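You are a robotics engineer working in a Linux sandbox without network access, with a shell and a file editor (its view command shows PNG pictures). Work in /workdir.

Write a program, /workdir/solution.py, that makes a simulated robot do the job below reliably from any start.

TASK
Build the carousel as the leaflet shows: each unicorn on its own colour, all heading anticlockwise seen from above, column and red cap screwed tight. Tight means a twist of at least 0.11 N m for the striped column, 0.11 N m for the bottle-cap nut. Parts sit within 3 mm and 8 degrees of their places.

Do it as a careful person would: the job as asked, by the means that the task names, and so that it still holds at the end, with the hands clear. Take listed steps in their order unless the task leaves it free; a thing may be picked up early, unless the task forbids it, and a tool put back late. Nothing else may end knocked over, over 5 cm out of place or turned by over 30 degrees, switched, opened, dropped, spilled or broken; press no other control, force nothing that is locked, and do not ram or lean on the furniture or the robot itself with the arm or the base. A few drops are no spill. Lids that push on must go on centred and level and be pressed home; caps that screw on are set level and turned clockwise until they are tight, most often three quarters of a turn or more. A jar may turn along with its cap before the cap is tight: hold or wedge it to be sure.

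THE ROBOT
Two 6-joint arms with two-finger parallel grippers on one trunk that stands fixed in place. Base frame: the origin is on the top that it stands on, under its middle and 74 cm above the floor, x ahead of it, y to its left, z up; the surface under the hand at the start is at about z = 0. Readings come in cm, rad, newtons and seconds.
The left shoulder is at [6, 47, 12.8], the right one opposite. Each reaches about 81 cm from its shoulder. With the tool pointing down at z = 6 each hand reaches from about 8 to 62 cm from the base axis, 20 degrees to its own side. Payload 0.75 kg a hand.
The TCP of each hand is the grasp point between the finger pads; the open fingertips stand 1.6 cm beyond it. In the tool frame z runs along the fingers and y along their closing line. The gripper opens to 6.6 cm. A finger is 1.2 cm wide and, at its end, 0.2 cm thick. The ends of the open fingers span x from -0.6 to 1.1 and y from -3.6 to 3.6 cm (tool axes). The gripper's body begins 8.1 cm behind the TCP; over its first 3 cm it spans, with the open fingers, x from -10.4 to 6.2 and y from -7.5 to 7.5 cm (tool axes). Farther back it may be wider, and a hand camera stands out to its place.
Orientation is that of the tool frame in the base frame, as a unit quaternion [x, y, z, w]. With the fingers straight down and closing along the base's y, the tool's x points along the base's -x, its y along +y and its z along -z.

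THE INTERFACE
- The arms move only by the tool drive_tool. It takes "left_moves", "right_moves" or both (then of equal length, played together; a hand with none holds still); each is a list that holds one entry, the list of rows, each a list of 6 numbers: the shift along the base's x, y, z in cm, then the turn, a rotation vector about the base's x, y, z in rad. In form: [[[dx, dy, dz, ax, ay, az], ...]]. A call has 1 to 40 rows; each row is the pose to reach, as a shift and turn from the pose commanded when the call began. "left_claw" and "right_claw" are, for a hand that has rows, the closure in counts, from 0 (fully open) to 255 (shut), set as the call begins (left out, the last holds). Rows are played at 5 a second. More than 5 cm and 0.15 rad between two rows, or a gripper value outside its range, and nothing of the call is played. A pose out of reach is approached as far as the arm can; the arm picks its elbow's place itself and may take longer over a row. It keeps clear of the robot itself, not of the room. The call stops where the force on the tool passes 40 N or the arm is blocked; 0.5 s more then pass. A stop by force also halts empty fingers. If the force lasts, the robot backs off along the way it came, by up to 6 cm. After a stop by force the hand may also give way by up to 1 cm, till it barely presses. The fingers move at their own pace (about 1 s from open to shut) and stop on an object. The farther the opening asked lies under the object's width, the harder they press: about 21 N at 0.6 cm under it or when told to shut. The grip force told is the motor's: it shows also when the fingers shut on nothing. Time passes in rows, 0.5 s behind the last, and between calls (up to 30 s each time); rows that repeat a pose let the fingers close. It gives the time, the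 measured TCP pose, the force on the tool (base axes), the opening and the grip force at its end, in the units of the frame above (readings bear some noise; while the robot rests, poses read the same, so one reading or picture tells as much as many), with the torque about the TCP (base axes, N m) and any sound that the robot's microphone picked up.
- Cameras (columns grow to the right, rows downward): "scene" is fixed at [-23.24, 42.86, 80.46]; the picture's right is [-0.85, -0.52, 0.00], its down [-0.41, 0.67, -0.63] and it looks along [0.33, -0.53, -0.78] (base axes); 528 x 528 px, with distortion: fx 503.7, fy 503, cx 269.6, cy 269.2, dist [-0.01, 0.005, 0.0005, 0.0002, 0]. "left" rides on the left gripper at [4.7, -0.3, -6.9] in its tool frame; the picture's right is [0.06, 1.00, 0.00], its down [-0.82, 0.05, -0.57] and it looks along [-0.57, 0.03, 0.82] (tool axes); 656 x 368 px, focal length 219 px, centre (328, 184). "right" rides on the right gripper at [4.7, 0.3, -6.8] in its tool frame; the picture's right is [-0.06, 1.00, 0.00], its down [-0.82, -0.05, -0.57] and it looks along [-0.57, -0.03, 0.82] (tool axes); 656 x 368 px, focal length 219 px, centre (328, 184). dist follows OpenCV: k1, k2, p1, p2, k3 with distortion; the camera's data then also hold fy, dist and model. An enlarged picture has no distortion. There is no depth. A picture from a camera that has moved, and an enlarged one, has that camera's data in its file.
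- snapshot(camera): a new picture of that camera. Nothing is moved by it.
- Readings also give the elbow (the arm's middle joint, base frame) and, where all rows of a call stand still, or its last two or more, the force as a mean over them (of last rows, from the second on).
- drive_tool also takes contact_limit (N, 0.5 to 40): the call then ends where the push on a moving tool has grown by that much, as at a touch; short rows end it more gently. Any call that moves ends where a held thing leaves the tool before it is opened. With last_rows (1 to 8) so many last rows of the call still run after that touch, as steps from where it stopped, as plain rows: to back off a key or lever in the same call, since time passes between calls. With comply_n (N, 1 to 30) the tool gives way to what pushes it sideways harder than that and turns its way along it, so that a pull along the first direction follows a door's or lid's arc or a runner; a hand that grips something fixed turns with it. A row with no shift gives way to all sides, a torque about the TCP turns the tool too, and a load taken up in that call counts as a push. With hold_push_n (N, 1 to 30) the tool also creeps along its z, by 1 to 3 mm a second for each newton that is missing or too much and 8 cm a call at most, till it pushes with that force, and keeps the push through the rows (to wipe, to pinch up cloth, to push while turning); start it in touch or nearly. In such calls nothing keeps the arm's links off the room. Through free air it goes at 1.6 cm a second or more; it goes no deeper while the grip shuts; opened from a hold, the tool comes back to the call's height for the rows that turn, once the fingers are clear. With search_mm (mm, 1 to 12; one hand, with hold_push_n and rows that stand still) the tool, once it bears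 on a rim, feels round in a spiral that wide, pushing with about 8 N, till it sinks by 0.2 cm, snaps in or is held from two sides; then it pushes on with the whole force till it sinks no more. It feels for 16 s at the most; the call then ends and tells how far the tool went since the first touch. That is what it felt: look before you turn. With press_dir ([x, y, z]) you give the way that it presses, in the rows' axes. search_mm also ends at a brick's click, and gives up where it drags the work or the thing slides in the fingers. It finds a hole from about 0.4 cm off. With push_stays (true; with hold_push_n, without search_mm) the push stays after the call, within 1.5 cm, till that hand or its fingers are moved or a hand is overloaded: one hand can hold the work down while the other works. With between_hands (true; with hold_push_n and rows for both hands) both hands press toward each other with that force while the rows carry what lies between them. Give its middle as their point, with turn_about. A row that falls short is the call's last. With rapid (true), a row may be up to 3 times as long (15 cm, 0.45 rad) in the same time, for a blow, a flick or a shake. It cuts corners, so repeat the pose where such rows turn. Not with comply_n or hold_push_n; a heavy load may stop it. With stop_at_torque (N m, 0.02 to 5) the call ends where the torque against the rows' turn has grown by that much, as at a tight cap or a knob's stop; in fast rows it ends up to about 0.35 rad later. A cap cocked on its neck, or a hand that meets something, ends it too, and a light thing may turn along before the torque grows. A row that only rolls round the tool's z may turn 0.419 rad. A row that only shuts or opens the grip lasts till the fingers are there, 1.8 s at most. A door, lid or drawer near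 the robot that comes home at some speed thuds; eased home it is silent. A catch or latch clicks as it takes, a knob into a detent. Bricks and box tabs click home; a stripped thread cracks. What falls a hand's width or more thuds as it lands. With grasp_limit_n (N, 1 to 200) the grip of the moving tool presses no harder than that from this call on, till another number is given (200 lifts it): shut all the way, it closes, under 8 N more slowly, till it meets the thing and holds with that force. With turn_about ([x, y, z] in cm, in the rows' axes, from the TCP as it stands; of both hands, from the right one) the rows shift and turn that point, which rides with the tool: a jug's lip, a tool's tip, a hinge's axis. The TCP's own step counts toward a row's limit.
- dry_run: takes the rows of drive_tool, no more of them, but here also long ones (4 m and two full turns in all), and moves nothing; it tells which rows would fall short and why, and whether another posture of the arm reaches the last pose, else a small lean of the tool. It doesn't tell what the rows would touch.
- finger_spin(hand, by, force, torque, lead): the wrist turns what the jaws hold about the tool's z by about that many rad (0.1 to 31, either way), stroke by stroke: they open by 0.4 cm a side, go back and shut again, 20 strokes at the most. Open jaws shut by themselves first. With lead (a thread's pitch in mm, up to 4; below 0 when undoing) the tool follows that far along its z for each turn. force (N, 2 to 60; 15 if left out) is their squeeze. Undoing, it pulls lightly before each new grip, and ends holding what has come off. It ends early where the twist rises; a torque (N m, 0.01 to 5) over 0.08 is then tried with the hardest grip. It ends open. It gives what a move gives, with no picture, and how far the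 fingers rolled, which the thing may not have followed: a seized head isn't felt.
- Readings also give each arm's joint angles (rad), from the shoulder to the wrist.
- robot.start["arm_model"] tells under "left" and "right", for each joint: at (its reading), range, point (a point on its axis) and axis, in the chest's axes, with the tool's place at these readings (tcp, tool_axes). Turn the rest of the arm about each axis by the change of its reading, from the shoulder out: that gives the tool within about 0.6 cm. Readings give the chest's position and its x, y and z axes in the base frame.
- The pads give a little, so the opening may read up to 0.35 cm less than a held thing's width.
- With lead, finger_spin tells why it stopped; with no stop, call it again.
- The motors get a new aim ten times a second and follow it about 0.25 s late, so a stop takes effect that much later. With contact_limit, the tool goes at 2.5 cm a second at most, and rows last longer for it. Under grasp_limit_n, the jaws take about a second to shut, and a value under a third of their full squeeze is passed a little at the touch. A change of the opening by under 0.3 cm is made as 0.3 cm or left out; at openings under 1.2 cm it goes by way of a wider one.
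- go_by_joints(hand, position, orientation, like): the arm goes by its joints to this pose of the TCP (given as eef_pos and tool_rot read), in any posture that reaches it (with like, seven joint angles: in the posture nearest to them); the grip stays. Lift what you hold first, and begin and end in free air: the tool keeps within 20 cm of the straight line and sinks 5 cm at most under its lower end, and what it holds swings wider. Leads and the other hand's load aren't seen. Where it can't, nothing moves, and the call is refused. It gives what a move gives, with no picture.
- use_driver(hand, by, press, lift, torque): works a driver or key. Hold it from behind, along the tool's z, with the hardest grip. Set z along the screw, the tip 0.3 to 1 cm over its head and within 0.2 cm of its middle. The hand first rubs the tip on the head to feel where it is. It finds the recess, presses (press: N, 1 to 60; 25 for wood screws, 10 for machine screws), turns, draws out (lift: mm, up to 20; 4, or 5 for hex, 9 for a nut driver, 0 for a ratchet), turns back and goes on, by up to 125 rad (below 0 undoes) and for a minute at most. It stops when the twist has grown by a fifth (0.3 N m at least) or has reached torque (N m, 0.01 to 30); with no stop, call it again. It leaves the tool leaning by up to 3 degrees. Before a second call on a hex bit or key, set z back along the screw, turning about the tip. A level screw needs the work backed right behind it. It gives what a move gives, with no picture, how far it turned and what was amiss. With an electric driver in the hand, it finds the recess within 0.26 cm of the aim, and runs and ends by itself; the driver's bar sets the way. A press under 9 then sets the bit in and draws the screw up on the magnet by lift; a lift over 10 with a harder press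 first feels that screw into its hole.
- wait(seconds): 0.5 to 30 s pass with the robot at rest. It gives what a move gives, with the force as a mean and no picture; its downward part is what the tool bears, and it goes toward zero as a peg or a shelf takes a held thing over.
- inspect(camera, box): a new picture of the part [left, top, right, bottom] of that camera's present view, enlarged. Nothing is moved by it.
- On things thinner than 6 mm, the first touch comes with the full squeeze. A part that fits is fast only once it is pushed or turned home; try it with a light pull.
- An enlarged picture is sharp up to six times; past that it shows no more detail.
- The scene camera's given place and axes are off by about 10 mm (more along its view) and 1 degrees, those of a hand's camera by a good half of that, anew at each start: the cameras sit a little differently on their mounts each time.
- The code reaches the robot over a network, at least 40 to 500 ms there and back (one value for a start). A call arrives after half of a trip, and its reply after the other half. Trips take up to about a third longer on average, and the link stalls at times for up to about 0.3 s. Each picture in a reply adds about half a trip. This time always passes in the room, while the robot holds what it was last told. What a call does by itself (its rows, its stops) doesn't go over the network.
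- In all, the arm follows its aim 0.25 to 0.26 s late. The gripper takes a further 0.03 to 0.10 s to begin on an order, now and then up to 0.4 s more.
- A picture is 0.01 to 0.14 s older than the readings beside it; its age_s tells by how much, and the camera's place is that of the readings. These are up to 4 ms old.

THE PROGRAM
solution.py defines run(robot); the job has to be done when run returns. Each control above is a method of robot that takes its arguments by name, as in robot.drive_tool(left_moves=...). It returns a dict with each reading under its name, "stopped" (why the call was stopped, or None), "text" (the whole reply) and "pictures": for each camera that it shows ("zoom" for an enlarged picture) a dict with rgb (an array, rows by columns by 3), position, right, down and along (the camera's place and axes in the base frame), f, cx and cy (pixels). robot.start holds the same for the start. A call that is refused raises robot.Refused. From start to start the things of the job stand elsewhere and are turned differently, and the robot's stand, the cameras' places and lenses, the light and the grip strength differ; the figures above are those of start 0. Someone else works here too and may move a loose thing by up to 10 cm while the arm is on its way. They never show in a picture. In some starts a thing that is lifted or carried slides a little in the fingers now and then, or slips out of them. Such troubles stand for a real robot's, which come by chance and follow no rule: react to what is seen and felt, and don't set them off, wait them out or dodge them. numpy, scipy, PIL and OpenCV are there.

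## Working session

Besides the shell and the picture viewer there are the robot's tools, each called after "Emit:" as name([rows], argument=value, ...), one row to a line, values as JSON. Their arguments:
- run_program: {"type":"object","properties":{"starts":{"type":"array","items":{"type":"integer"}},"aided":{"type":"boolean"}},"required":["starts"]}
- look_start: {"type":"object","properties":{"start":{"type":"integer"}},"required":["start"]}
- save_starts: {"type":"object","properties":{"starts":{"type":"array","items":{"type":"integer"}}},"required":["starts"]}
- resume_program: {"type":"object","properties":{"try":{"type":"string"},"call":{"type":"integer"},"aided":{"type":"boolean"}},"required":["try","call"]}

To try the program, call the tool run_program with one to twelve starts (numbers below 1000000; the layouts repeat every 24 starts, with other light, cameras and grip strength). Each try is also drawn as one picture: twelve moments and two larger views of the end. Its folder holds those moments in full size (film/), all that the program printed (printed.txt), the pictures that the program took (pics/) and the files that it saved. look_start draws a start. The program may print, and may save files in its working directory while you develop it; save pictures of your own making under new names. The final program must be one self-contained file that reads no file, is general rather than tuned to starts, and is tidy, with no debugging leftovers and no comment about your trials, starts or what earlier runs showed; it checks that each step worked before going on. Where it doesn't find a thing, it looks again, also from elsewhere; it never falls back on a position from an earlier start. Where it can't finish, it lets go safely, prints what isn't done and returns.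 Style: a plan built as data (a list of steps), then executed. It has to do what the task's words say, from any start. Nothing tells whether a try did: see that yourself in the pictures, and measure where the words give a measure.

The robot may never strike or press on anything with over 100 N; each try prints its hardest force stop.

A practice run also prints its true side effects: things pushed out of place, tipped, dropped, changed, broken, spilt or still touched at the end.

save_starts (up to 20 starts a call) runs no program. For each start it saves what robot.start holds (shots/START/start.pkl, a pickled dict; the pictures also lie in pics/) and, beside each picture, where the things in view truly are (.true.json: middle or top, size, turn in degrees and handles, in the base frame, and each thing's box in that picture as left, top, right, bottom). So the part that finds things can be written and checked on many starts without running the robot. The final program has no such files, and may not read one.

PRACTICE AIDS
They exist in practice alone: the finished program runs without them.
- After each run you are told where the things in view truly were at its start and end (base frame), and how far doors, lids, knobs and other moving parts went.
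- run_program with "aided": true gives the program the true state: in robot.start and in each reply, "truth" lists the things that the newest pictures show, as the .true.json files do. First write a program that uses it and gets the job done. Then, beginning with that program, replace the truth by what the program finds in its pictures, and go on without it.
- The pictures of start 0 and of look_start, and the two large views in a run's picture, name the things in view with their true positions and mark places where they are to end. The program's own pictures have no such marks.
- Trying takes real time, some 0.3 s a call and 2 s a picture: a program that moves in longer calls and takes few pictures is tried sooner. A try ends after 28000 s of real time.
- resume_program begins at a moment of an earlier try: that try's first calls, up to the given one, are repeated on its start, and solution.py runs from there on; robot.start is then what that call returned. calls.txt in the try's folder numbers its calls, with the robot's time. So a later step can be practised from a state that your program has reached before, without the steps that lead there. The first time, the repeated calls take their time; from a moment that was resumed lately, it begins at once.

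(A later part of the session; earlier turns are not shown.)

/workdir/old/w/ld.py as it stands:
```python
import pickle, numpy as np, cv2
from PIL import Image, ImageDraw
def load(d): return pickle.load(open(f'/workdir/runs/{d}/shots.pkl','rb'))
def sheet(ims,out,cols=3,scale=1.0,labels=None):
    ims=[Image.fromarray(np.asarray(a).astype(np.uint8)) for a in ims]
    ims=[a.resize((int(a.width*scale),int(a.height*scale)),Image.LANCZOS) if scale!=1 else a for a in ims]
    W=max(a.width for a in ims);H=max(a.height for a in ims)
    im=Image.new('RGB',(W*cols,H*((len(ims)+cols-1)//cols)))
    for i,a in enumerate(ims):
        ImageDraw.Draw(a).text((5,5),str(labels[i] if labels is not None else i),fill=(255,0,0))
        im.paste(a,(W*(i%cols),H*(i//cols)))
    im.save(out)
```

```bash
cd /workdir/s; cat dev.py; cd ../w; cat lb.py st.py vv.py
```

```text
# ================================================================ development only
import resource, pickle, time, traceback, sys, base64, zlib
SHOTS, CELL, FITS, CALLS, STATES, STEP = [], [], [], [0], {}, [0]
LOG, STREAM = open('log.txt', 'w'), open('stream.pkl', 'wb')
def log(*a):
    print(f'{now():.0f} c{CALLS[0]}', *a, file=LOG, flush=True)
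def now():
    return CELL[0].arms[0].readings['time'] if CELL else 0
def r2(x, n=2):
    return np.round(np.asarray(x, float), n).tolist()
def show(T):
    return 'None' if T is None else f'{r2(T[:3,3])} yaw {yaw_of(T):.1f} tilt {r2(np.degrees(T[:2,2]),1)}'
def showgap(g):
    return f'{r2(g[:3])} {r2(np.degrees(g[3:]),1)}'
def force(a):
    return f"F {r2(a.reading('wrist_force'), 1)} M {r2(a.reading('wrist_torque'))} open {a.opening}"
_look = Cell.look
def _look2(self, arm, at=None):
    v = _look(self, arm, at)
    SHOTS.append(dict(rgb=v.image.clip(0, 255).astype(np.uint8), f=v.focal, c=v.centre, T=v.T, lens=arm.lens.T, q=v.q, side=arm.side, opening=arm.opening,
                      covered=np.packbits(v.covered), tag=sys._getframe(1).f_code.co_name, truth=arm.readings.get('truth'), time=arm.readings['time'],
                      flaws=arm.flaws.copy(), tool=arm.tool, parts={p.name: p.T for p in self.parts}, held=[p.name for p in self.parts if p.held],
                      built=[p.name for p in self.built], call=CALLS[0]))
    pickle.dump(dict(rgb=cv2.imencode('.png', SHOTS[-1].pop('rgb'))[1], covered=zlib.compress(SHOTS[-1].pop('covered').tobytes()), **SHOTS[-1]), STREAM)
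    STREAM.flush()
    v.n = len(SHOTS) - 1
    return v
Cell.look = _look2
_init = Cell.__init__
def _init2(self, robot):
    _init(self, robot); CELL[:] = [self]
Cell.__init__ = _init2
def save(robot):
    pickle.dump(dict(prof=PROF['log'], states=STATES, start={k: v for k, v in robot.start.items() if k != 'pictures'}), open('shots.pkl', 'wb'))
def trace(cls, name, after=None):
    inner = getattr(cls, name)
    def outer(self, *a, **k):
        try:
            r = inner(self, *a, **k)
        except Trouble as t:
            log(name, 'FAILED', t, lastfits())
            raise
        text = after(self, r, *a, **k) if after else ''
        if text is not None:
            log(name, text)
        return r
    setattr(cls, name, outer)
_fit = Fit.__init__
def _fit2(self, views, outline, guess, *a, **k):
    _fit(self, views, outline, guess, *a, **k)
    FITS.append((self.merit, f'[#{",".join(str(getattr(v, "n", "")) for v in views)} sh {self.share:.2f} sup {self.support:.0f} d {showgap(gap_to(guess, self.T))}]'))
Fit.__init__ = _fit2
def lastfits():
    r = f'{len(FITS)}x' + max(FITS)[1] if FITS else ''; FITS.clear()
    return r
TN = {'spacer': 'spacer', 'cap': 'nut', 'deck': 'carousel deck', 'canopy': 'striped canopy', 'column': 'column', 'base': 'carousel base'}
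def truly(part):
    name = TN.get(part.name) or part.colour + ' carousel'
    for s in SHOTS[:-3:-1]:
        for x in s['truth'] or []:
            if name in x['name']:
                return f"TRUE {x['centre']} {x['yaw']} {x.get('tilt')}"
    return ''
trace(Job, 'refit', lambda s, r, arm, part, *a: f'{part.name} {lastfits()}')
trace(Job, 'register', lambda s, r, *a: f'{r is not None} {lastfits()}')
trace(Job, 'measure', lambda s, r, arm: f'{lastfits()} off {showgap(gap_to(s.seat(arm.load), arm.load.T))}')
trace(Job, 'take', lambda s, r, arm, part, g: f'{arm.side} {part.name} grip {r2(arm.grip[:3, 3])} {r2(arm.grip[:3, 2])} {force(arm)}')
trace(Job, 'watch', lambda s, r, arm, *a: f'{r2(arm.tool[:3, 3], 1)} {r2(arm.tool[:3, 2])}')
trace(Job, 'check_load', lambda s, r, arm: None if arm.load.flat else f'{lastfits()} part {show(arm.load.T)} {truly(arm.load)}')
trace(Job, 'insert', lambda s, r, arm, *a: f'{showgap(gap_to(s.seat(arm.load), arm.load.T))} {force(arm)}')
trace(Job, 'press_to', lambda s, r, arm, seat, h, e: f'{r} to {h:.2f} at {s.height(arm.load):.2f} {force(arm)}')
trace(Job, 'gets_home', lambda s, r, arm, seat: f'{r}')
trace(Job, 'fit_seated', lambda s, r, arm, part, h: f'{r[0].share:.2f} {showgap(r[1])}')
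trace(Job, 'line_up', lambda s, r, arm, *a: '')
TW = []
trace(Arm, 'wring', lambda s, r, *a: f'{r2(r)} {[TW.pop(0) for _ in list(TW)]}')
trace(Arm, 'spin', lambda s, r, *a: f'{r} {r2(s.q[5])} push {a[1]:.2f}')
_relax = Arm.relax
def _relax2(self):
    log('relax', force(self), r2(self.tool[:3, 3]))
    _relax(self)
Arm.relax = _relax2
trace(Arm, 'find_mount', lambda s, r: f'{r:.2f} {r2(s.lens.T[:3, 3])} {lastfits()[:0]}')
trace(Cell, 'find_base', lambda s, r, v: f'{lastfits()}')
trace(Cell, 'adjust', lambda s, r, v: f'{r2(r, 1)}' if len(v) % 4 == 0 else None)
trace(Cell, 'search', lambda s, r, views, part, *a: f'{part.name} {len(views)} {r2(r[:2])} {show(r[2])} {lastfits()[:0]}' if part.T is not None or r[0] > .25 else None)
trace(Job, 'choose', lambda s, r, parts: None if sys._getframe(2).f_code.co_name in ('deck_marks', 'set_aside') else f'{r[0]:.1f} {r[1] and r[1].side} {r[2] and r[2].name}')
trace(Job, 'turn_deck', lambda s, r, arm, *a: f'deck {show(s.deck.T)} h {s.height(arm.load):.2f} {force(arm)}')
trace(Job, 'regrip', lambda s, r, arm, part: f'{show(part.T)} {truly(part)}')
trace(Job, 'check_seat', lambda s, r, arm, part, *a: f'{part.name} {lastfits()} {show(part.T)} {truly(part)} base {truly(s.base)}')
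trace(Job, 'set_aside', lambda s, r, *a: f'{r}')
trace(Job, 'bring_slot_round')
trace(Arm, 'clears_itself', lambda s, r, T: None if r or sys._getframe(5).f_code.co_name != 'put_on' and 0 else f'NO {r2(T[:3, 3], 1)} {r2(T[:3, 2])}')
trace(Job, 'set_down', lambda s, r, arm: show(s.origin))
trace(Cell, 'travel', lambda *a, **k: None)
_settle = Arm.settle
def _settle2(self, T, *a, **k):
    n = CALLS[0]
    try:
        return _settle(self, T, *a, **k)
    finally:
        log(f'settle n{CALLS[0] - n} {showgap(gap_to(T, self.tool))}' + (f' q {r2(self.q)}' if CALLS[0] - n > 3 else ''))
Arm.settle = _settle2
PROF = dict(cpu=time.process_time(), log=[])
_call = Arm.call
def _call2(self, control, **k):
    CALLS[0] += 1
    w, t, cpu = time.time(), self.readings['time'], time.process_time() - PROF['cpu']
    try:
        r = _call(self, control, **k)
    except Trouble as trouble:
        CALLS[0] -= 1
        log('REFUSED', control, trouble)
        raise
    PROF['cpu'] = time.process_time()
    stack = [f.name for f in traceback.extract_stack()[1:-1]]
    if 'wring' in stack:
        TW.append((round(float(-self.reading('wrist_torque') @ self.tool[:3, 2]), 2), round(float(self.q[5]), 3)))
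    PROF['log'].append((control, time.time() - w, self.readings['time'] - t, cpu, stack))
    if r.get('stopped') or 'thud' in r.get('text', '') or 'crack' in r.get('text', ''):
        log('STOPPED', self.side, [s for s in stack if s not in ('outer', '_settle2')][-5:], r.get('stopped'), force(self), [l for l in r['text'].split('\n') if 'thud' in l or 'crack' in l])
    return r
Arm.call = _call2
def mark(c, label, recover=False):
    name = lambda p: p and p.name
    own = {k: (('part', v.name) if isinstance(v, Part) else ('arm', v.side) if isinstance(v, Arm) else ('plain', v))
           for k, v in vars(c).items() if k not in BASIC}
    STATES[CALLS[0]] = pickle.loads(pickle.dumps(dict(parts={p.name: p.T for p in c.parts}, built=[p.name for p in c.built], step=STEP[0], recover=recover, own=own,
                arms=[dict(flaws=a.flaws, lens=a.lens.T, focal=a.lens.focal, tint=a.tint, load=name(a.load), grip=a.grip, aim=a.aim, trim=a.trim) for a in c.arms])))
    log(f'== {label}')
BASIC = 'arms base deck canopy column unicorns cap spacer parts fixtures built'.split()
_carry = carry_out
def carry_out(job, step, names):
    mark(job, PLAN[STEP[0]][0])
    r = _carry(job, step, names)
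    STEP[0] += 1
    return r
_recover = Job.recover
def _recover2(self, *a):
    mark(self, 'recover', True)
    return _recover(self, *a)
Job.recover = _recover2
_print = print
def print(*a, **k):
    if 'file' not in k:
        log('PRINT', *a)
        a = (f'{now():.0f} c{CALLS[0]} s{STEP[0]}',) + a
    _print(*a, **k)
def resumed(robot):
    """a job with the state that RES holds"""
    start, st, n = pickle.loads(base64.b64decode(RES))
    class R:
        def __getattr__(s, k): return getattr(robot, k)
    r = R(); r.__dict__['start'] = dict(start, **{k: v for k, v in robot.start.items() if k not in ('pictures', 'arm_model')})
    r.start['pictures'] = {h: dict(rgb=np.zeros((368, 656, 3), np.uint8), f=219, cx=328, cy=184, position=[0, 0, 0], right=[1, 0, 0], down=[0, 1, 0], along=[0, 0, 1]) for h in ('left', 'right')}
    c = Job(r); by = {p.name: p for p in c.parts}
    for k, T in st['parts'].items(): by[k].T = T
    c.built = [by[k] for k in st['built']]
    for a, d in zip(c.arms, st['arms']):
        a.flaws, a.lens.T, a.tint, a.load, a.grip = d['flaws'], d['lens'], d['tint'], d['load'] and by[d['load']], d['grip']
        a.lens.focal, a.aim, a.trim = d['focal'], d['aim'], d['trim']
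        if a.load: a.load.held = True
    for k, (kind, v) in st.get('own', {}).items():
        setattr(c, k, by[v] if kind == 'part' else c.arms[v == 'right'] if kind == 'arm' else v)
    CALLS[0], STEP[0] = n, st.get('step', 0)
    return c, r, st
_run = run
def run(robot):
    w = time.time()
    try:
        if 'RES' in globals():
            c, robot, st = resumed(robot)
            if 'experiment' in globals():
                experiment(c)
            else:
                if st.get('recover'):
                    part = c.part
                    try:
                        c.recover()
                        PLAN[STEP[0]][1](c, [p for p in c.parts if p.name in PLAN[STEP[0]][2]])
                        STEP[0] += 1
                    except Trouble as t:
                        print('Trouble', t); return
                while STEP[0] < min(len(PLAN), globals().get('UNTIL', 99)) and carry_out(c, *PLAN[STEP[0]][1:]):
                    pass
        else:
            _run(robot)
    except Exception:
        log(traceback.format_exc())
        print(traceback.format_exc()[-300:])
    finally:
        save(robot)
        print(f'wall {time.time() - w:.0f} peak MB {resource.getrusage(resource.RUSAGE_SELF).ru_maxrss >> 10}')
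import os,sys,pickle,glob
os.chdir('/workdir/w')
for f in sorted(glob.glob('/workdir/s/[a-z]_*.py')): exec(compile(open(f).read(),f,'exec'))
from ld import load,sheet
def r2(x,n=2): return np.round(np.asarray(x,float),n).tolist()
def show(T): return f'{r2(T[:3,3])} yaw {yaw_of(T):.1f} tilt {r2(np.degrees(T[:2,2]),1)}'
def view_of(s):
    if 'position' in s: return View(s)
    v=View.__new__(View); v.image=s['rgb'].astype(np.float32); v.focal=s['f']; v.centre=s['c']; v.T=s['T']; v.smaller=[]
    v.covered=np.unpackbits(s['covered'])[:v.image[...,0].size].reshape(v.image.shape[:2]); v.q=s.get('q'); return v
def truth(L,name):
    if isinstance(L,dict): L=L['start']['truth']
    return [x for x in L if name in x['name']][0]
def draw(view,outline,T,k=1,mask=False,reach=3):
    im=view.image.copy()
    if mask: im[view.covered>0]=im[view.covered>0]*.6+[0,0,80]
    im=cv2.resize(im.clip(0,255).astype(np.uint8),None,fx=k,fy=k,interpolation=cv2.INTER_CUBIC)
    if outline is None: return im
    E=outline(view.eye(T))
    dot=lambda u,c,r:cv2.circle(im,tuple(np.round(((u+.5)*k-.5)*16).astype(int)),r,c,-1,cv2.LINE_AA,4)
    for e in E:
        for u in view.project(moved(T,e.X[e.shown])):
            if np.abs(u).max()<5000: dot(u,(255,0,0),14)
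    for u in find_edges(view,E,T,reach)[0][1]: dot(u,(0,255,0),10)
    return im
class Stub:
    def __init__(s,D,k=0):
        s.start=dict(D['start'],pictures=pickle.load(open(f'/workdir/shots/{k}/start.pkl','rb'))['pictures'])
def cell_of(D):
    c=Cell(Stub(D))
    for a in c.arms:
        sh=[s for s in D['shots'] if s['side']==a.side]
        if sh: a.lens.T=sh[-1]['lens']; a.flaws=sh[-1]['flaws']
    return c
def load2(d): return pickle.load(open(f'/workdir/runs/{d}/shots2.pkl','rb'))
TN={'spacer':'spacer','cap':'nut','deck':'carousel deck','canopy':'striped canopy','column':'column','base':'carousel base'}
def true_pose(D,part):
    t=truth(D,TN.get(part.name) or part.colour+' carousel'); c=np.array(t['centre']); h=t['size'][2]
    return yawed(t['yaw']-90*(part.name=='deck'),c-[0,0,h/2]),t
def job_of(D,s=None):
    c=Job(Stub(D)); s=s or D['shots'][-1]
    for p in c.parts: p.T=s["parts"][p.name]; p.held=p.name in s.get('held',[])
    c.built=[part_of(c,n) for n in s.get('built',['base'])]
    return c
def part_of(c,name): return [p for p in c.parts if p.name.startswith(name)][0]
def overlay(D,i,names,mask=True,k=1,reach=.6):
    """fits each named part alone and draws it"""
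    s=D['shots'][i]; c=job_of(D,s); v=view_of(s); E=[]; txt=str(i)
    for n in names:
        p=part_of(c,n); o=c.outline([p],p.T); f=Fit([v],o,p.T,(.5,p.slack),reach); txt+=f' {n} {f.share:.2f} {f.support:.0f}'
        E+=[e.moved(f.T) for e in o(v.eye(f.T))]
    return draw(v,lambda e:E,pose(),k,mask),txt
exec(open('/workdir/w/lb.py').read())
def state_job(D,call):
    st=pickle.loads(pickle.dumps(D['states'][call])); c=Job(Stub(D)); by={p.name:p for p in c.parts}
    for k,T in st['parts'].items(): by[k].T=T
    c.built=[by[k] for k in st['built']]
    for a,d in zip(c.arms,st['arms']):
        a.flaws,a.lens.T,a.tint,a.load,a.grip=d['flaws'],d['lens'],d['tint'],d['load'] and by[d['load']],d['grip']
        a.clears_itself=lambda T:True
        if a.load: a.load.held=True
    return c
exec(open('/workdir/w/lb.py').read())
# vv.py scale cols run/idx[:names] ...
ims=[]; L=[]; DD={}
for a in sys.argv[3:]:
    r,_,a=a.partition('/'); i,_,n=a.partition(':')
    if r not in DD: DD[r]=load(os.path.basename(sorted(glob.glob(f'/workdir/runs/{r}' if '_' in r else f'/workdir/runs/*_start{r}'))[-1]))
    D=DD[r]
    if n: im,t=overlay(D,int(i),n.split(','),mask=False)
    else: im,t=D['shots'][int(i)]['rgb'],i
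    ims.append(im); L.append(r+'/'+t)
sheet(ims,'a.png',int(sys.argv[2]),float(sys.argv[1]),L)
```

```bash
cd /workdir/runs; ls; grep -n "" 055_start85/log.txt | sed -n '/fifth/,$p' | cut -c1-220 | head -90
```

```text
003_start23
004_start1
005_start1
006_start1
007_start1
007_start4
008_start1
008_start13
009_start1
010_start1
011_start0
011_start10
011_start13
011_start2
011_start23
011_start3
011_start5
011_start7
012_start13
012_start5
013_start13
013_start5
014_start5
015_start5
016_start5
017_start5
018_start5
019_start5
020_start13
020_start2
020_start5
021_start5
022_start5
023_start13
024_start5
025_start13
025_start5
026_start5
027_start5
028_start5
029_start5
030_start5
031_start5
032_start5
033_start5
034_start5
035_start5
036_start5
037_start5
038_start5
039_start5
040_start5
041_start5
042_start5
043_start25
043_start27
043_start28
043_start30
043_start32
043_start35
043_start37
043_start41
043_start43
043_start44
043_start46
043_start47
044_start2
045_start2
046_start2
047_start24
047_start26
047_start29
047_start31
047_start33
047_start34
047_start36
047_start38
047_start39
047_start40
047_start42
047_start45
048_start26
049_start26
050_start24
051_start24
052_start2
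053_start48
053_start49
053_start50
053_start51
053_start52
053_start53
053_start54
053_start55
053_start56
053_start57
053_start58
053_start59
054_start60
054_start61
054_start62
054_start63
054_start64
054_start65
054_start66
054_start67
054_start68
054_start69
054_start70
054_start71
055_start84
055_start85
055_start86
055_start87
055_start88
055_start89
055_start90
055_start91
055_start92
055_start93
055_start94
055_start95
247:746 c323 == fifth unicorn on its colour
248:746 c323 choose 1.0 left blue unicorn
249:754 c326 refit FAILED the blue unicorn is not where it was 7x[#81 sh 0.30 sup 40 d [-0.19, 0.18, -0.11] [-0.5, -1.1, 1.4]]
250:754 c326 take FAILED the blue unicorn is not where it was 
251:754 c326 PRINT Trouble: the blue unicorn is not where it was.
252:754 c326 == recover
253:762 c331 search deck 1 [0.83, 0.27] [17.98, -1.12, 4.33] yaw 90.2 tilt [0.0, -0.0] 
254:765 c333 search blue unicorn 1 [0.34, 0.47] [8.81, 15.37, 0.4] yaw -91.9 tilt [-0.5, 0.1] 
255:769 c335 search blue unicorn 2 [0.61, 0.6] [8.74, 15.87, 0.32] yaw -92.5 tilt [0.2, -0.0] 
256:769 c335 choose -0.3 right blue unicorn
257:769 c335 set_aside False
258:769 c336 bring_slot_round 
259:769 c336 choose -0.3 right blue unicorn
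260:781 c339 refit blue unicorn 7x[#85 sh 0.68 sup 151 d [0.37, -0.05, 0.53] [0.0, -0.3, 0.3]]
261:786 c341 settle n1 [0.16, -0.07, -0.04] [-0.0, -0.1, 0.1]
262:786 c342 refit blue unicorn 1x[#86 sh 0.72 sup 94 d [0.02, -0.07, 0.05] [0.4, -0.0, -0.2]]
263:788 c343 settle n1 [0.05, 0.02, 0.06] [-0.1, 0.1, -0.3]
264:789 c344 take right blue unicorn grip [2.3, 0.0, 4.5] [-0.45, 0.0, -0.89] F [-0.1, 3.5, 0.7] M [-0.35, -0.09, 0.03] open 0.18
265:808 c348 settle n1 [0.08, 0.03, -0.0] [0.2, -0.3, -0.0]
266:813 c349 watch [13.9, 7.7, 16.5] [0.42, -0.68, -0.6]
267:813 c350 register True 1x[#87 sh 0.88 sup 192 d [0.15, 0.1, 0.02] [0.3, 0.3, -0.0]]
268:813 c351 register True 1x[#88 sh 0.89 sup 186 d [0.2, -0.05, -0.03] [-0.2, -0.6, 0.8]]
269:813 c351 measure 12x[#87,88 sh 0.48 sup 73 d [-0.02, 0.01, 0.08] [0.1, 1.1, 0.1]] off [-0.09, -0.08, 2.18] [0.6, -1.4, -0.1]
270:817 c352 settle n1 [-0.1, -0.02, 0.08] [0.0, 0.0, 0.1]
271:817 c352 line_up 
272:822 c353 press_to True to -0.29 at 0.11 F [-3.2, -5.9, -2.7] M [0.26, -0.08, -0.04] open 0.18
273:822 c354 register True 1x[#89 sh 0.85 sup 138 d [0.0, 0.05, -0.0] [0.0, 0.1, 0.1]]
274:822 c355 register True 1x[#90 sh 0.86 sup 176 d [0.1, -0.01, -0.07] [-0.1, -0.7, 0.8]]
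275:822 c355 measure FAILED the blue unicorn is not in the hand as it should be 12x[#89,90 sh 0.25 sup 33 d [0.02, 0.0, 0.01] [0.1, 0.2, -0.0]]
276:822 c355 gets_home FAILED the blue unicorn is not in the hand as it should be 
277:822 c355 insert FAILED the blue unicorn is not in the hand as it should be 
278:822 c355 PRINT Trouble: the blue unicorn is not in the hand as it should be.
279:822 c355 == recover
280:842 c363 search deck 1 [0.84, 0.27] [17.97, -1.05, 4.34] yaw 91.9 tilt [-0.1, -0.0] 
281:854 c367 settle n1 [0.04, 0.11, 0.08] [0.2, -0.4, -0.1]
282:858 c368 watch [13.9, 7.8, 16.5] [0.41, -0.68, -0.61]
283:858 c369 register True 1x[#92 sh 0.88 sup 186 d [0.14, 0.07, 0.02] [0.3, 0.4, -0.1]]
284:858 c370 register True 1x[#93 sh 0.89 sup 175 d [0.0, 0.08, -0.32] [0.4, -0.6, 0.5]]
285:858 c370 measure 12x[#92,93 sh 0.48 sup 76 d [-0.02, 0.0, 0.01] [0.1, -0.1, 0.1]] off [-0.13, 0.02, 2.25] [-0.2, -0.6, 0.1]
286:862 c371 settle n1 [-0.08, 0.03, -0.01] [-0.1, -0.0, 0.1]
287:862 c371 line_up 
288:867 c372 press_to True to -0.29 at 0.02 F [1.9, 3.2, -1.6] M [0.16, -0.03, -0.04] open 0.18
289:867 c373 register True 1x[#94 sh 0.85 sup 137 d [0.02, 0.01, -0.03] [0.0, 0.0, -0.0]]
290:867 c374 register True 1x[#95 sh 0.88 sup 180 d [0.13, -0.03, -0.03] [-0.1, -0.7, 0.7]]
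291:867 c374 measure FAILED the blue unicorn is not in the hand as it should be 12x[#94,95 sh 0.29 sup 37 d [0.0, 0.0, 0.01] [0.1, -0.1, -0.0]]
292:867 c374 gets_home FAILED the blue unicorn is not in the hand as it should be 
293:867 c374 insert FAILED the blue unicorn is not in the hand as it should be 
294:867 c374 PRINT Trouble: the blue unicorn is not in the hand as it should be.
295:867 c374 == recover
296:888 c382 search deck 1 [0.83, 0.31] [17.99, -1.07, 4.35] yaw 92.8 tilt [-0.1, 0.0] 
297:899 c386 settle n1 [0.01, 0.11, 0.06] [0.4, -0.2, -0.0]
298:904 c387 watch [13.8, 7.8, 16.5] [0.41, -0.68, -0.6]
299:904 c388 register True 1x[#97 sh 0.88 sup 185 d [0.12, 0.12, -0.01] [0.4, 0.4, -0.1]]
300:904 c389 register True 1x[#98 sh 0.86 sup 177 d [0.14, -0.05, -0.06] [-0.1, -0.7, 0.7]]
301:904 c389 measure 12x[#97,98 sh 0.50 sup 72 d [-0.0, 0.01, 0.01] [0.1, -0.0, 0.1]] off [-0.08, -0.0, 2.27] [-0.1, -0.6, 0.0]
302:907 c390 settle n1 [-0.02, -0.01, 0.06] [0.1, -0.1, 0.1]
303:907 c390 line_up 
304:912 c391 press_to True to -0.29 at 0.06 F [-0.4, -0.5, -2.0] M [0.22, 0.0, -0.08] open 0.18
305:912 c392 register True 1x[#99 sh 0.87 sup 139 d [0.07, -0.0, -0.02] [-0.0, -0.0, 0.3]]
306:912 c393 register True 1x[#100 sh 0.81 sup 162 d [0.06, -0.03, -0.04] [-0.1, -0.7, 0.8]]
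307:912 c393 measure FAILED the blue unicorn is not in the hand as it should be 12x[#99,100 sh 0.31 sup 42 d [0.01, 0.0, -0.0] [0.1, 0.1, 0.0]]
308:912 c393 gets_home FAILED the blue unicorn is not in the hand as it should be 
309:912 c393 insert FAILED the blue unicorn is not in the hand as it should be 
310:912 c393 PRINT Trouble: the blue unicorn is not in the hand as it should be.
311:912 c393 == recover
312:932 c401 search deck 1 [0.83, 0.27] [18.0, -1.06, 4.33] yaw 93.3 tilt [-0.1, -0.0] 
313:944 c405 settle n1 [-0.03, 0.08, 0.1] [0.3, -0.2, -0.1]
314:948 c406 watch [14.0, 7.9, 16.7] [0.42, -0.68, -0.6]
315:948 c407 register True 1x[#102 sh 0.89 sup 192 d [0.11, 0.07, 0.01] [0.3, 0.5, -0.1]]
316:948 c408 register True 1x[#103 sh 0.81 sup 164 d [0.14, -0.02, -0.07] [-0.0, -0.7, 0.7]]
317:948 c408 measure 12x[#102,103 sh 0.54 sup 80 d [-0.0, 0.01, -0.01] [0.1, 0.0, 0.1]] off [-0.06, 0.06, 2.4] [0.1, -0.8, -0.1]
318:952 c409 settle n1 [0.08, 0.0, -0.05] [-0.0, -0.1, 0.0]
319:952 c409 line_up 
320:956 c410 press_to True to -0.29 at 0.22 F [-6.7, -12.0, -5.1] M [0.28, -0.17, -0.05] open 0.18
321:956 c411 register True 1x[#104 sh 0.87 sup 143 d [-0.13, -0.08, -0.02] [-0.0, -0.0, -1.5]]
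322:956 c412 register True 1x[#105 sh 0.87 sup 177 d [0.13, -0.04, -0.06] [-0.0, -0.7, 0.7]]
323:956 c412 measure FAILED the blue unicorn is not in the hand as it should be 12x[#104,105 sh 0.33 sup 43 d [0.0, 0.0, -0.01] [0.1, -0.1, 0.0]]
324:956 c412 gets_home FAILED the blue unicorn is not in the hand as it should be 
325:956 c412 insert FAILED the blue unicorn is not in the hand as it should be 
326:956 c412 PRINT Trouble: the blue unicorn is not in the hand as it should be.
327:990 c423 settle n4 [0.01, 0.04, -0.0] [0.1, -0.2, 0.3] q [1.52, 0.7, 1.1, 0.0, 0.88, 0.03]
328:996 c426 set_down [9.14, 15.74, 0.49] yaw -92.6 tilt [0.0, -0.4]
329:1007 c431 PRINT Not done: fifth unicorn on its colour; canopy on the column; cap on the stud; cap screwed tight; hands clear
330:1007 c431 PRINT wall 1396 peak MB 169
```

```bash
cd /workdir/runs; grep -n "" 055_start95/log.txt | sed -n '/fourth/,$p' | cut -c1-260 | head -100
```

```text
229:680 c306 == fourth unicorn on its colour
230:680 c306 choose 1.1 right purple unicorn
231:688 c309 refit purple unicorn 1x[#81 sh 0.80 sup 183 d [0.41, -0.39, 0.02] [-0.1, -1.5, -0.3]]
232:694 c312 settle n2 [-0.1, -0.02, 0.03] [0.2, 0.1, -0.2]
233:694 c313 refit purple unicorn 7x[#82 sh 0.69 sup 142 d [0.05, 0.02, 0.29] [0.2, -0.0, -0.1]]
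234:696 c314 settle n1 [0.07, 0.04, 0.09] [0.1, -0.3, 0.2]
235:697 c315 take right purple unicorn grip [2.32, 0.0, 4.51] [-0.46, -0.0, -0.89] F [-0.6, 3.8, 0.3] M [0.04, -0.01, 0.01] open 0.19
236:707 c318 settle n1 [-0.06, 0.03, 0.21] [0.3, 0.2, -0.1]
237:711 c319 watch [9.7, 8.3, 17.2] [0.35, -0.72, -0.6]
238:711 c320 register True 1x[#83 sh 0.85 sup 170 d [-0.23, 0.18, -0.26] [-0.1, 0.3, -0.4]]
239:711 c321 register True 1x[#84 sh 0.80 sup 166 d [0.42, -0.06, 0.15] [0.0, -0.3, 0.9]]
240:711 c321 measure 12x[#83,84 sh 0.51 sup 117 d [-0.09, 0.02, 0.14] [0.2, 0.3, 0.4]] off [0.33, -0.1, 2.63] [0.3, 0.2, -0.2]
241:716 c323 settle n2 [0.04, 0.0, -0.02] [0.0, 0.1, 0.2]
242:716 c324 register True 1x[#85 sh 0.86 sup 183 d [-0.0, 0.0, 0.01] [0.0, 0.0, -0.0]]
243:716 c325 register True 1x[#86 sh 0.80 sup 170 d [0.41, -0.08, 0.16] [0.0, -0.4, 0.9]]
244:716 c325 measure 12x[#85,86 sh 0.54 sup 125 d [-0.02, 0.01, 0.0] [0.2, -0.3, 0.4]] off [0.06, -0.0, 1.79] [-0.0, -0.3, 0.3]
245:720 c326 settle n1 [-0.01, -0.09, -0.05] [-0.2, -0.0, 0.0]
246:720 c326 line_up 
247:724 c327 press_to True to -0.29 at 0.17 F [-0.1, 2.8, -0.4] M [0.13, -0.04, 0.06] open 0.19
248:724 c328 register True 1x[#87 sh 0.86 sup 179 d [-0.04, 0.01, -0.02] [0.1, -0.1, -0.6]]
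249:724 c329 register True 1x[#88 sh 0.80 sup 172 d [0.38, -0.07, 0.15] [-0.0, -0.3, 0.8]]
250:724 c329 measure 1x[#87,88 sh 0.64 sup 132 d [0.01, 0.01, 0.01] [0.2, 0.1, 0.4]] off [-0.03, 0.03, 0.18] [0.1, 0.3, 0.5]
251:724 c329 gets_home True
252:724 c329 insert [-0.03, 0.03, 0.18] [0.1, 0.3, 0.5] F [-0.1, 2.8, -0.4] M [0.13, -0.04, 0.06] open 0.19
253:729 c330 turn_deck deck [15.8, -0.67, 4.23] yaw -18.8 tilt [0.4, 0.3] h 0.18 F [-0.3, 1.5, -0.9] M [0.16, -0.08, 0.09] open 0.19
254:741 c334 watch [21.8, 8.7, 17.0] [-0.19, -0.53, -0.82]
255:741 c335 register True 1x[#89 sh 0.90 sup 216 d [0.16, -0.19, 0.24] [0.0, -0.3, 0.3]]
256:741 c335 fit_seated 0.73 [-0.01, 0.0, 0.06] [0.1, 4.2, -0.1]
257:741 c335 check_seat purple unicorn 1x[#89 sh 0.73 sup 65 d [-0.01, 0.0, 0.06] [0.1, 4.2, -0.1]] [15.88, -6.47, 4.89] yaw -0.6 tilt [0.1, 0.2]  base 
258:741 c335 == fifth unicorn on its colour
259:741 c335 choose -9.0 None None
260:741 c335 set_aside False
261:746 c337 refit purple unicorn 7x[#90 sh 0.48 sup 102 d [0.03, 0.1, 0.37] [0.2, 3.6, 0.5]]
262:751 c339 STOPPED left ['bring_slot_round', 'take', 'settle', 'play', 'command'] stopped in row 7 (left hand): the force on the tool passed its limit at 43 N (the readings are from after the stop); the commanded pose is now the measured one F [2.8, -5.1, 3.
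263:752 c340 settle n2 [-0.12, 0.48, 6.95] [-5.5, -0.4, 0.5]
264:752 c340 take FAILED the left hand met something 
265:752 c340 bring_slot_round FAILED the left hand met something 
266:752 c340 PRINT Trouble: the left hand met something.
267:752 c340 == recover
268:765 c347 choose -9.0 None None
269:765 c347 set_aside False
270:772 c349 refit FAILED the purple unicorn is not where it was 7x[#91 sh 0.33 sup 64 d [-0.26, -0.07, -0.2] [-3.2, -0.7, -3.2]]
271:772 c349 take FAILED the purple unicorn is not where it was 
272:772 c349 bring_slot_round FAILED the purple unicorn is not where it was 
273:772 c349 PRINT Trouble: the purple unicorn is not where it was.
274:772 c349 == recover
275:782 c353 choose -9.0 None None
276:782 c353 set_aside False
277:789 c355 refit FAILED the purple unicorn is not where it was 7x[#92 sh 0.31 sup 60 d [-0.34, -0.1, -0.24] [-3.1, -0.6, -3.3]]
278:789 c355 take FAILED the purple unicorn is not where it was 
279:789 c355 bring_slot_round FAILED the purple unicorn is not where it was 
280:789 c355 PRINT Trouble: the purple unicorn is not where it was.
281:789 c355 == recover
282:799 c359 choose -9.0 None None
283:799 c359 set_aside False
284:806 c361 refit FAILED the purple unicorn is not where it was 7x[#93 sh 0.35 sup 70 d [-0.29, -0.12, -0.27] [-3.1, -0.8, -3.2]]
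285:806 c361 take FAILED the purple unicorn is not where it was 
286:806 c361 bring_slot_round FAILED the purple unicorn is not where it was 
287:806 c361 PRINT Trouble: the purple unicorn is not where it was.
288:806 c361 == recover
289:816 c365 choose -9.0 None None
290:816 c365 set_aside False
291:823 c367 refit FAILED the purple unicorn is not where it was 7x[#94 sh 0.34 sup 66 d [-0.31, -0.1, -0.23] [-3.2, -0.8, -3.2]]
292:823 c367 take FAILED the purple unicorn is not where it was 
293:823 c367 bring_slot_round FAILED the purple unicorn is not where it was 
294:823 c367 PRINT Trouble: the purple unicorn is not where it was.
295:833 c371 PRINT Not done: fifth unicorn on its colour; canopy on the column; cap on the stud; cap screwed tight; hands clear
296:833 c371 PRINT wall 1105 peak MB 203
```

```bash
cd /workdir/w; python vv.py 1 2 055_start85/81:blue 055_start85/85:blue 055_start85/87:blue 055_start85/88:blue 055_start85/89:blue 055_start85/90:blue && echo ok; cat ld.py
```

```text
ok
import pickle, numpy as np, cv2
from PIL import Image, ImageDraw
import zlib
def load(d):
    D=pickle.load(open(f'/workdir/runs/{d}/shots.pkl','rb'))
    if 'shots' not in D:
        D['shots']=[]; f=open(f'/workdir/runs/{d}/stream.pkl','rb')
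        while f.peek(1):
            s=pickle.load(f); s['rgb']=cv2.imdecode(s['rgb'],1); s['covered']=np.frombuffer(zlib.decompress(s['covered']),np.uint8); D['shots'].append(s)
    return D
def sheet(ims,out,cols=3,scale=1.0,labels=None):
    ims=[Image.fromarray(np.asarray(a).astype(np.uint8)) for a in ims]
    ims=[a.resize((int(a.width*scale),int(a.height*scale)),Image.LANCZOS) if scale!=1 else a for a in ims]
    W=max(a.width for a in ims);H=max(a.height for a in ims)
    im=Image.new('RGB',(W*cols,H*((len(ims)+cols-1)//cols)))
    for i,a in enumerate(ims):
        ImageDraw.Draw(a).text((5,5),str(labels[i] if labels is not None else i),fill=(255,0,0))
        im.paste(a,(W*(i%cols),H*(i//cols)))
    im.save(out)
```

View /workdir/w/a.png

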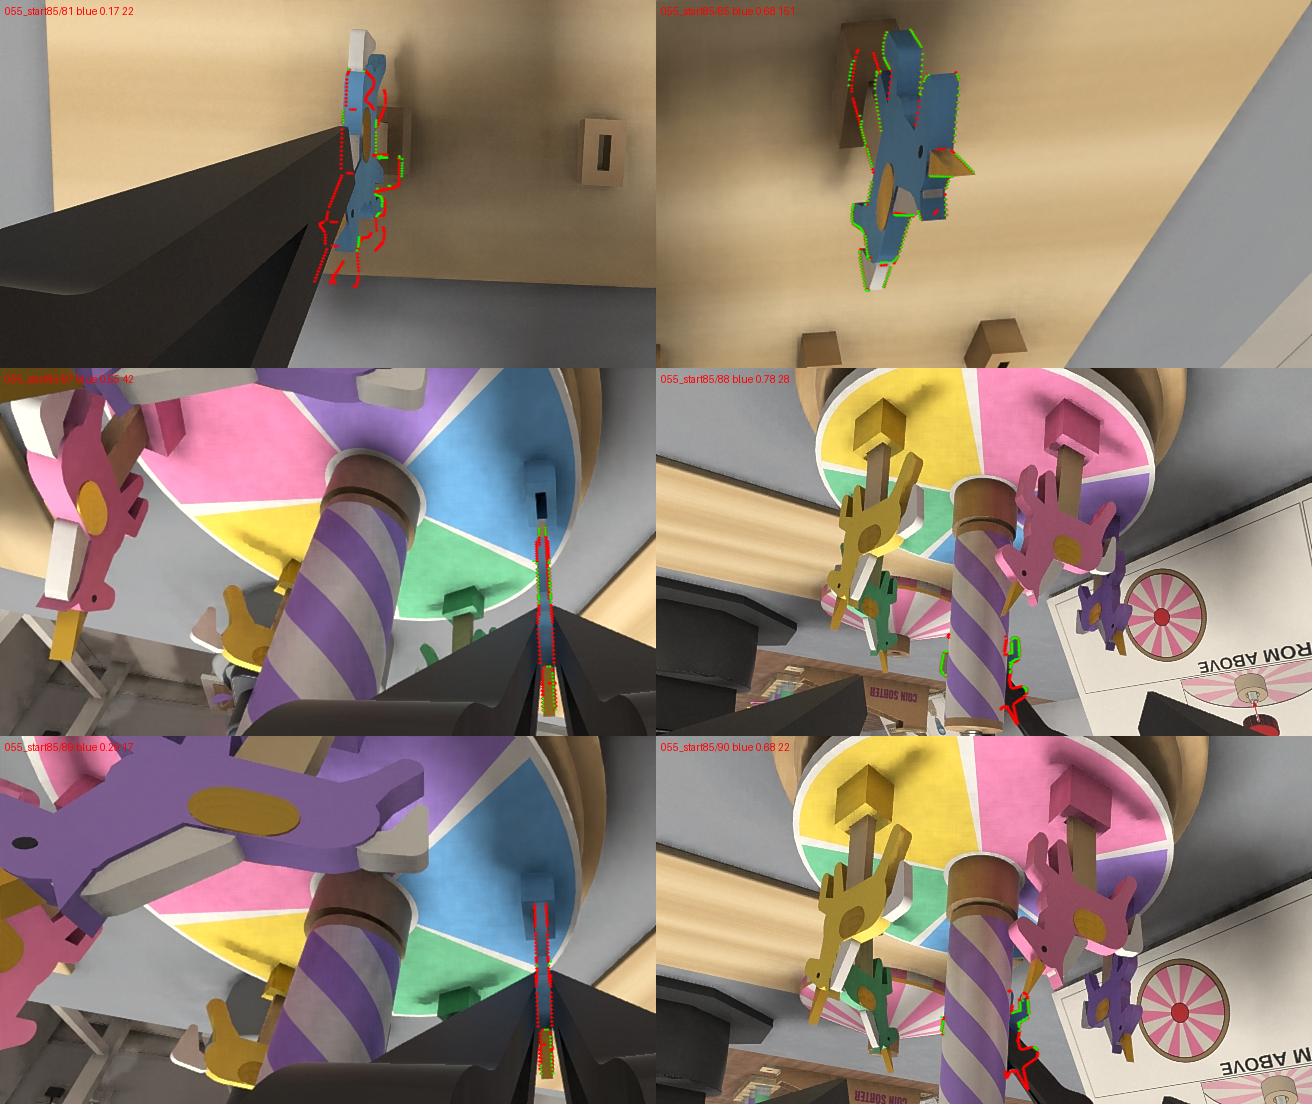

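```bash
cd /workdir/w; python vv.py 1 2 055_start95/89:purple 055_start95/90:purple 055_start95/91:purple 055_start95/12 055_start95/13 055_start95/20 && echo ok; grep -n "search\|choose\|turn_deck" ../runs/055_start95/log.txt | cut -c1-170 | head -40
```

```text
ok
20:130 c64 search deck 4 [0.92, 0.82] [28.99, 25.31, 0.36] yaw -87.3 tilt [0.8, 0.3] 
21:130 c64 search canopy 4 [0.88, 1.03] [6.6, 26.88, 0.43] yaw 0.0 tilt [0.8, 0.2] 
22:130 c64 search column 4 [0.6, 0.73] [5.67, -14.78, 0.32] yaw -0.0 tilt [-1.0, -1.0] 
23:130 c64 search pink unicorn 4 [0.44, 0.9] [19.53, -24.31, 0.71] yaw 88.3 tilt [1.0, -0.1] 
24:130 c64 search yellow unicorn 4 [0.36, 0.83] [25.59, -24.97, 0.13] yaw 88.0 tilt [0.2, -0.0] 
25:156 c70 search yellow unicorn 7 [0.62, 0.82] [25.61, -24.69, 0.54] yaw 87.7 tilt [0.7, -0.4] 
26:156 c70 search green unicorn 7 [0.37, 0.64] [13.54, -24.08, 0.7] yaw 88.2 tilt [0.3, -0.4] 
27:176 c76 search green unicorn 10 [0.48, 0.72] [13.57, -24.19, 0.62] yaw 87.7 tilt [0.8, -0.6] 
28:176 c76 search blue unicorn 10 [0.54, 0.72] [19.86, -15.16, 0.49] yaw 88.0 tilt [0.8, 0.1] 
29:176 c76 search purple unicorn 10 [0.46, 0.6] [13.33, -15.62, 0.66] yaw 88.1 tilt [1.3, -0.2] 
30:176 c76 search cap 10 [0.41, 0.92] [18.97, -34.09, -0.2] yaw 0.0 tilt [-4.2, 4.5] 
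31:176 c76 search spacer 10 [0.49, 0.99] [28.78, -16.55, 0.03] yaw -0.0 tilt [-2.2, -0.6] 
33:176 c76 choose 1.9 right spacer
57:250 c99 choose 2.1 left deck
87:320 c130 choose 5.0 right column
143:497 c217 search deck 1 [0.86, 0.27] [15.89, -0.52, 4.35] yaw -105.4 tilt [-0.1, -0.0] 
149:501 c221 choose 3.2 right pink unicorn
172:550 c246 turn_deck deck [15.79, -0.44, 4.56] yaw -75.2 tilt [0.1, 0.3] h -0.11 F [0.0, -0.6, -0.1] M [-0.32, 0.11, 0.15] open 0.19
178:561 c252 choose 3.3 right green unicorn
198:607 c274 turn_deck deck [15.97, -0.71, 4.24] yaw -73.6 tilt [0.4, -0.6] h 0.44 F [1.3, 9.7, 0.8] M [-0.25, 0.03, -0.04] open 0.19
204:622 c280 choose 1.2 right yellow unicorn
224:668 c301 turn_deck deck [15.94, -0.61, 4.36] yaw -14.6 tilt [0.1, -0.1] h -0.00 F [-7.4, -16.3, -3.4] M [0.19, -0.29, -0.1] open 0.19
230:680 c306 choose 1.1 right purple unicorn
253:729 c330 turn_deck deck [15.8, -0.67, 4.23] yaw -18.8 tilt [0.4, 0.3] h 0.18 F [-0.3, 1.5, -0.9] M [0.16, -0.08, 0.09] open 0.19
259:741 c335 choose -9.0 None None
268:765 c347 choose -9.0 None None
275:782 c353 choose -9.0 None None
282:799 c359 choose -9.0 None None
289:816 c365 choose -9.0 None None
```

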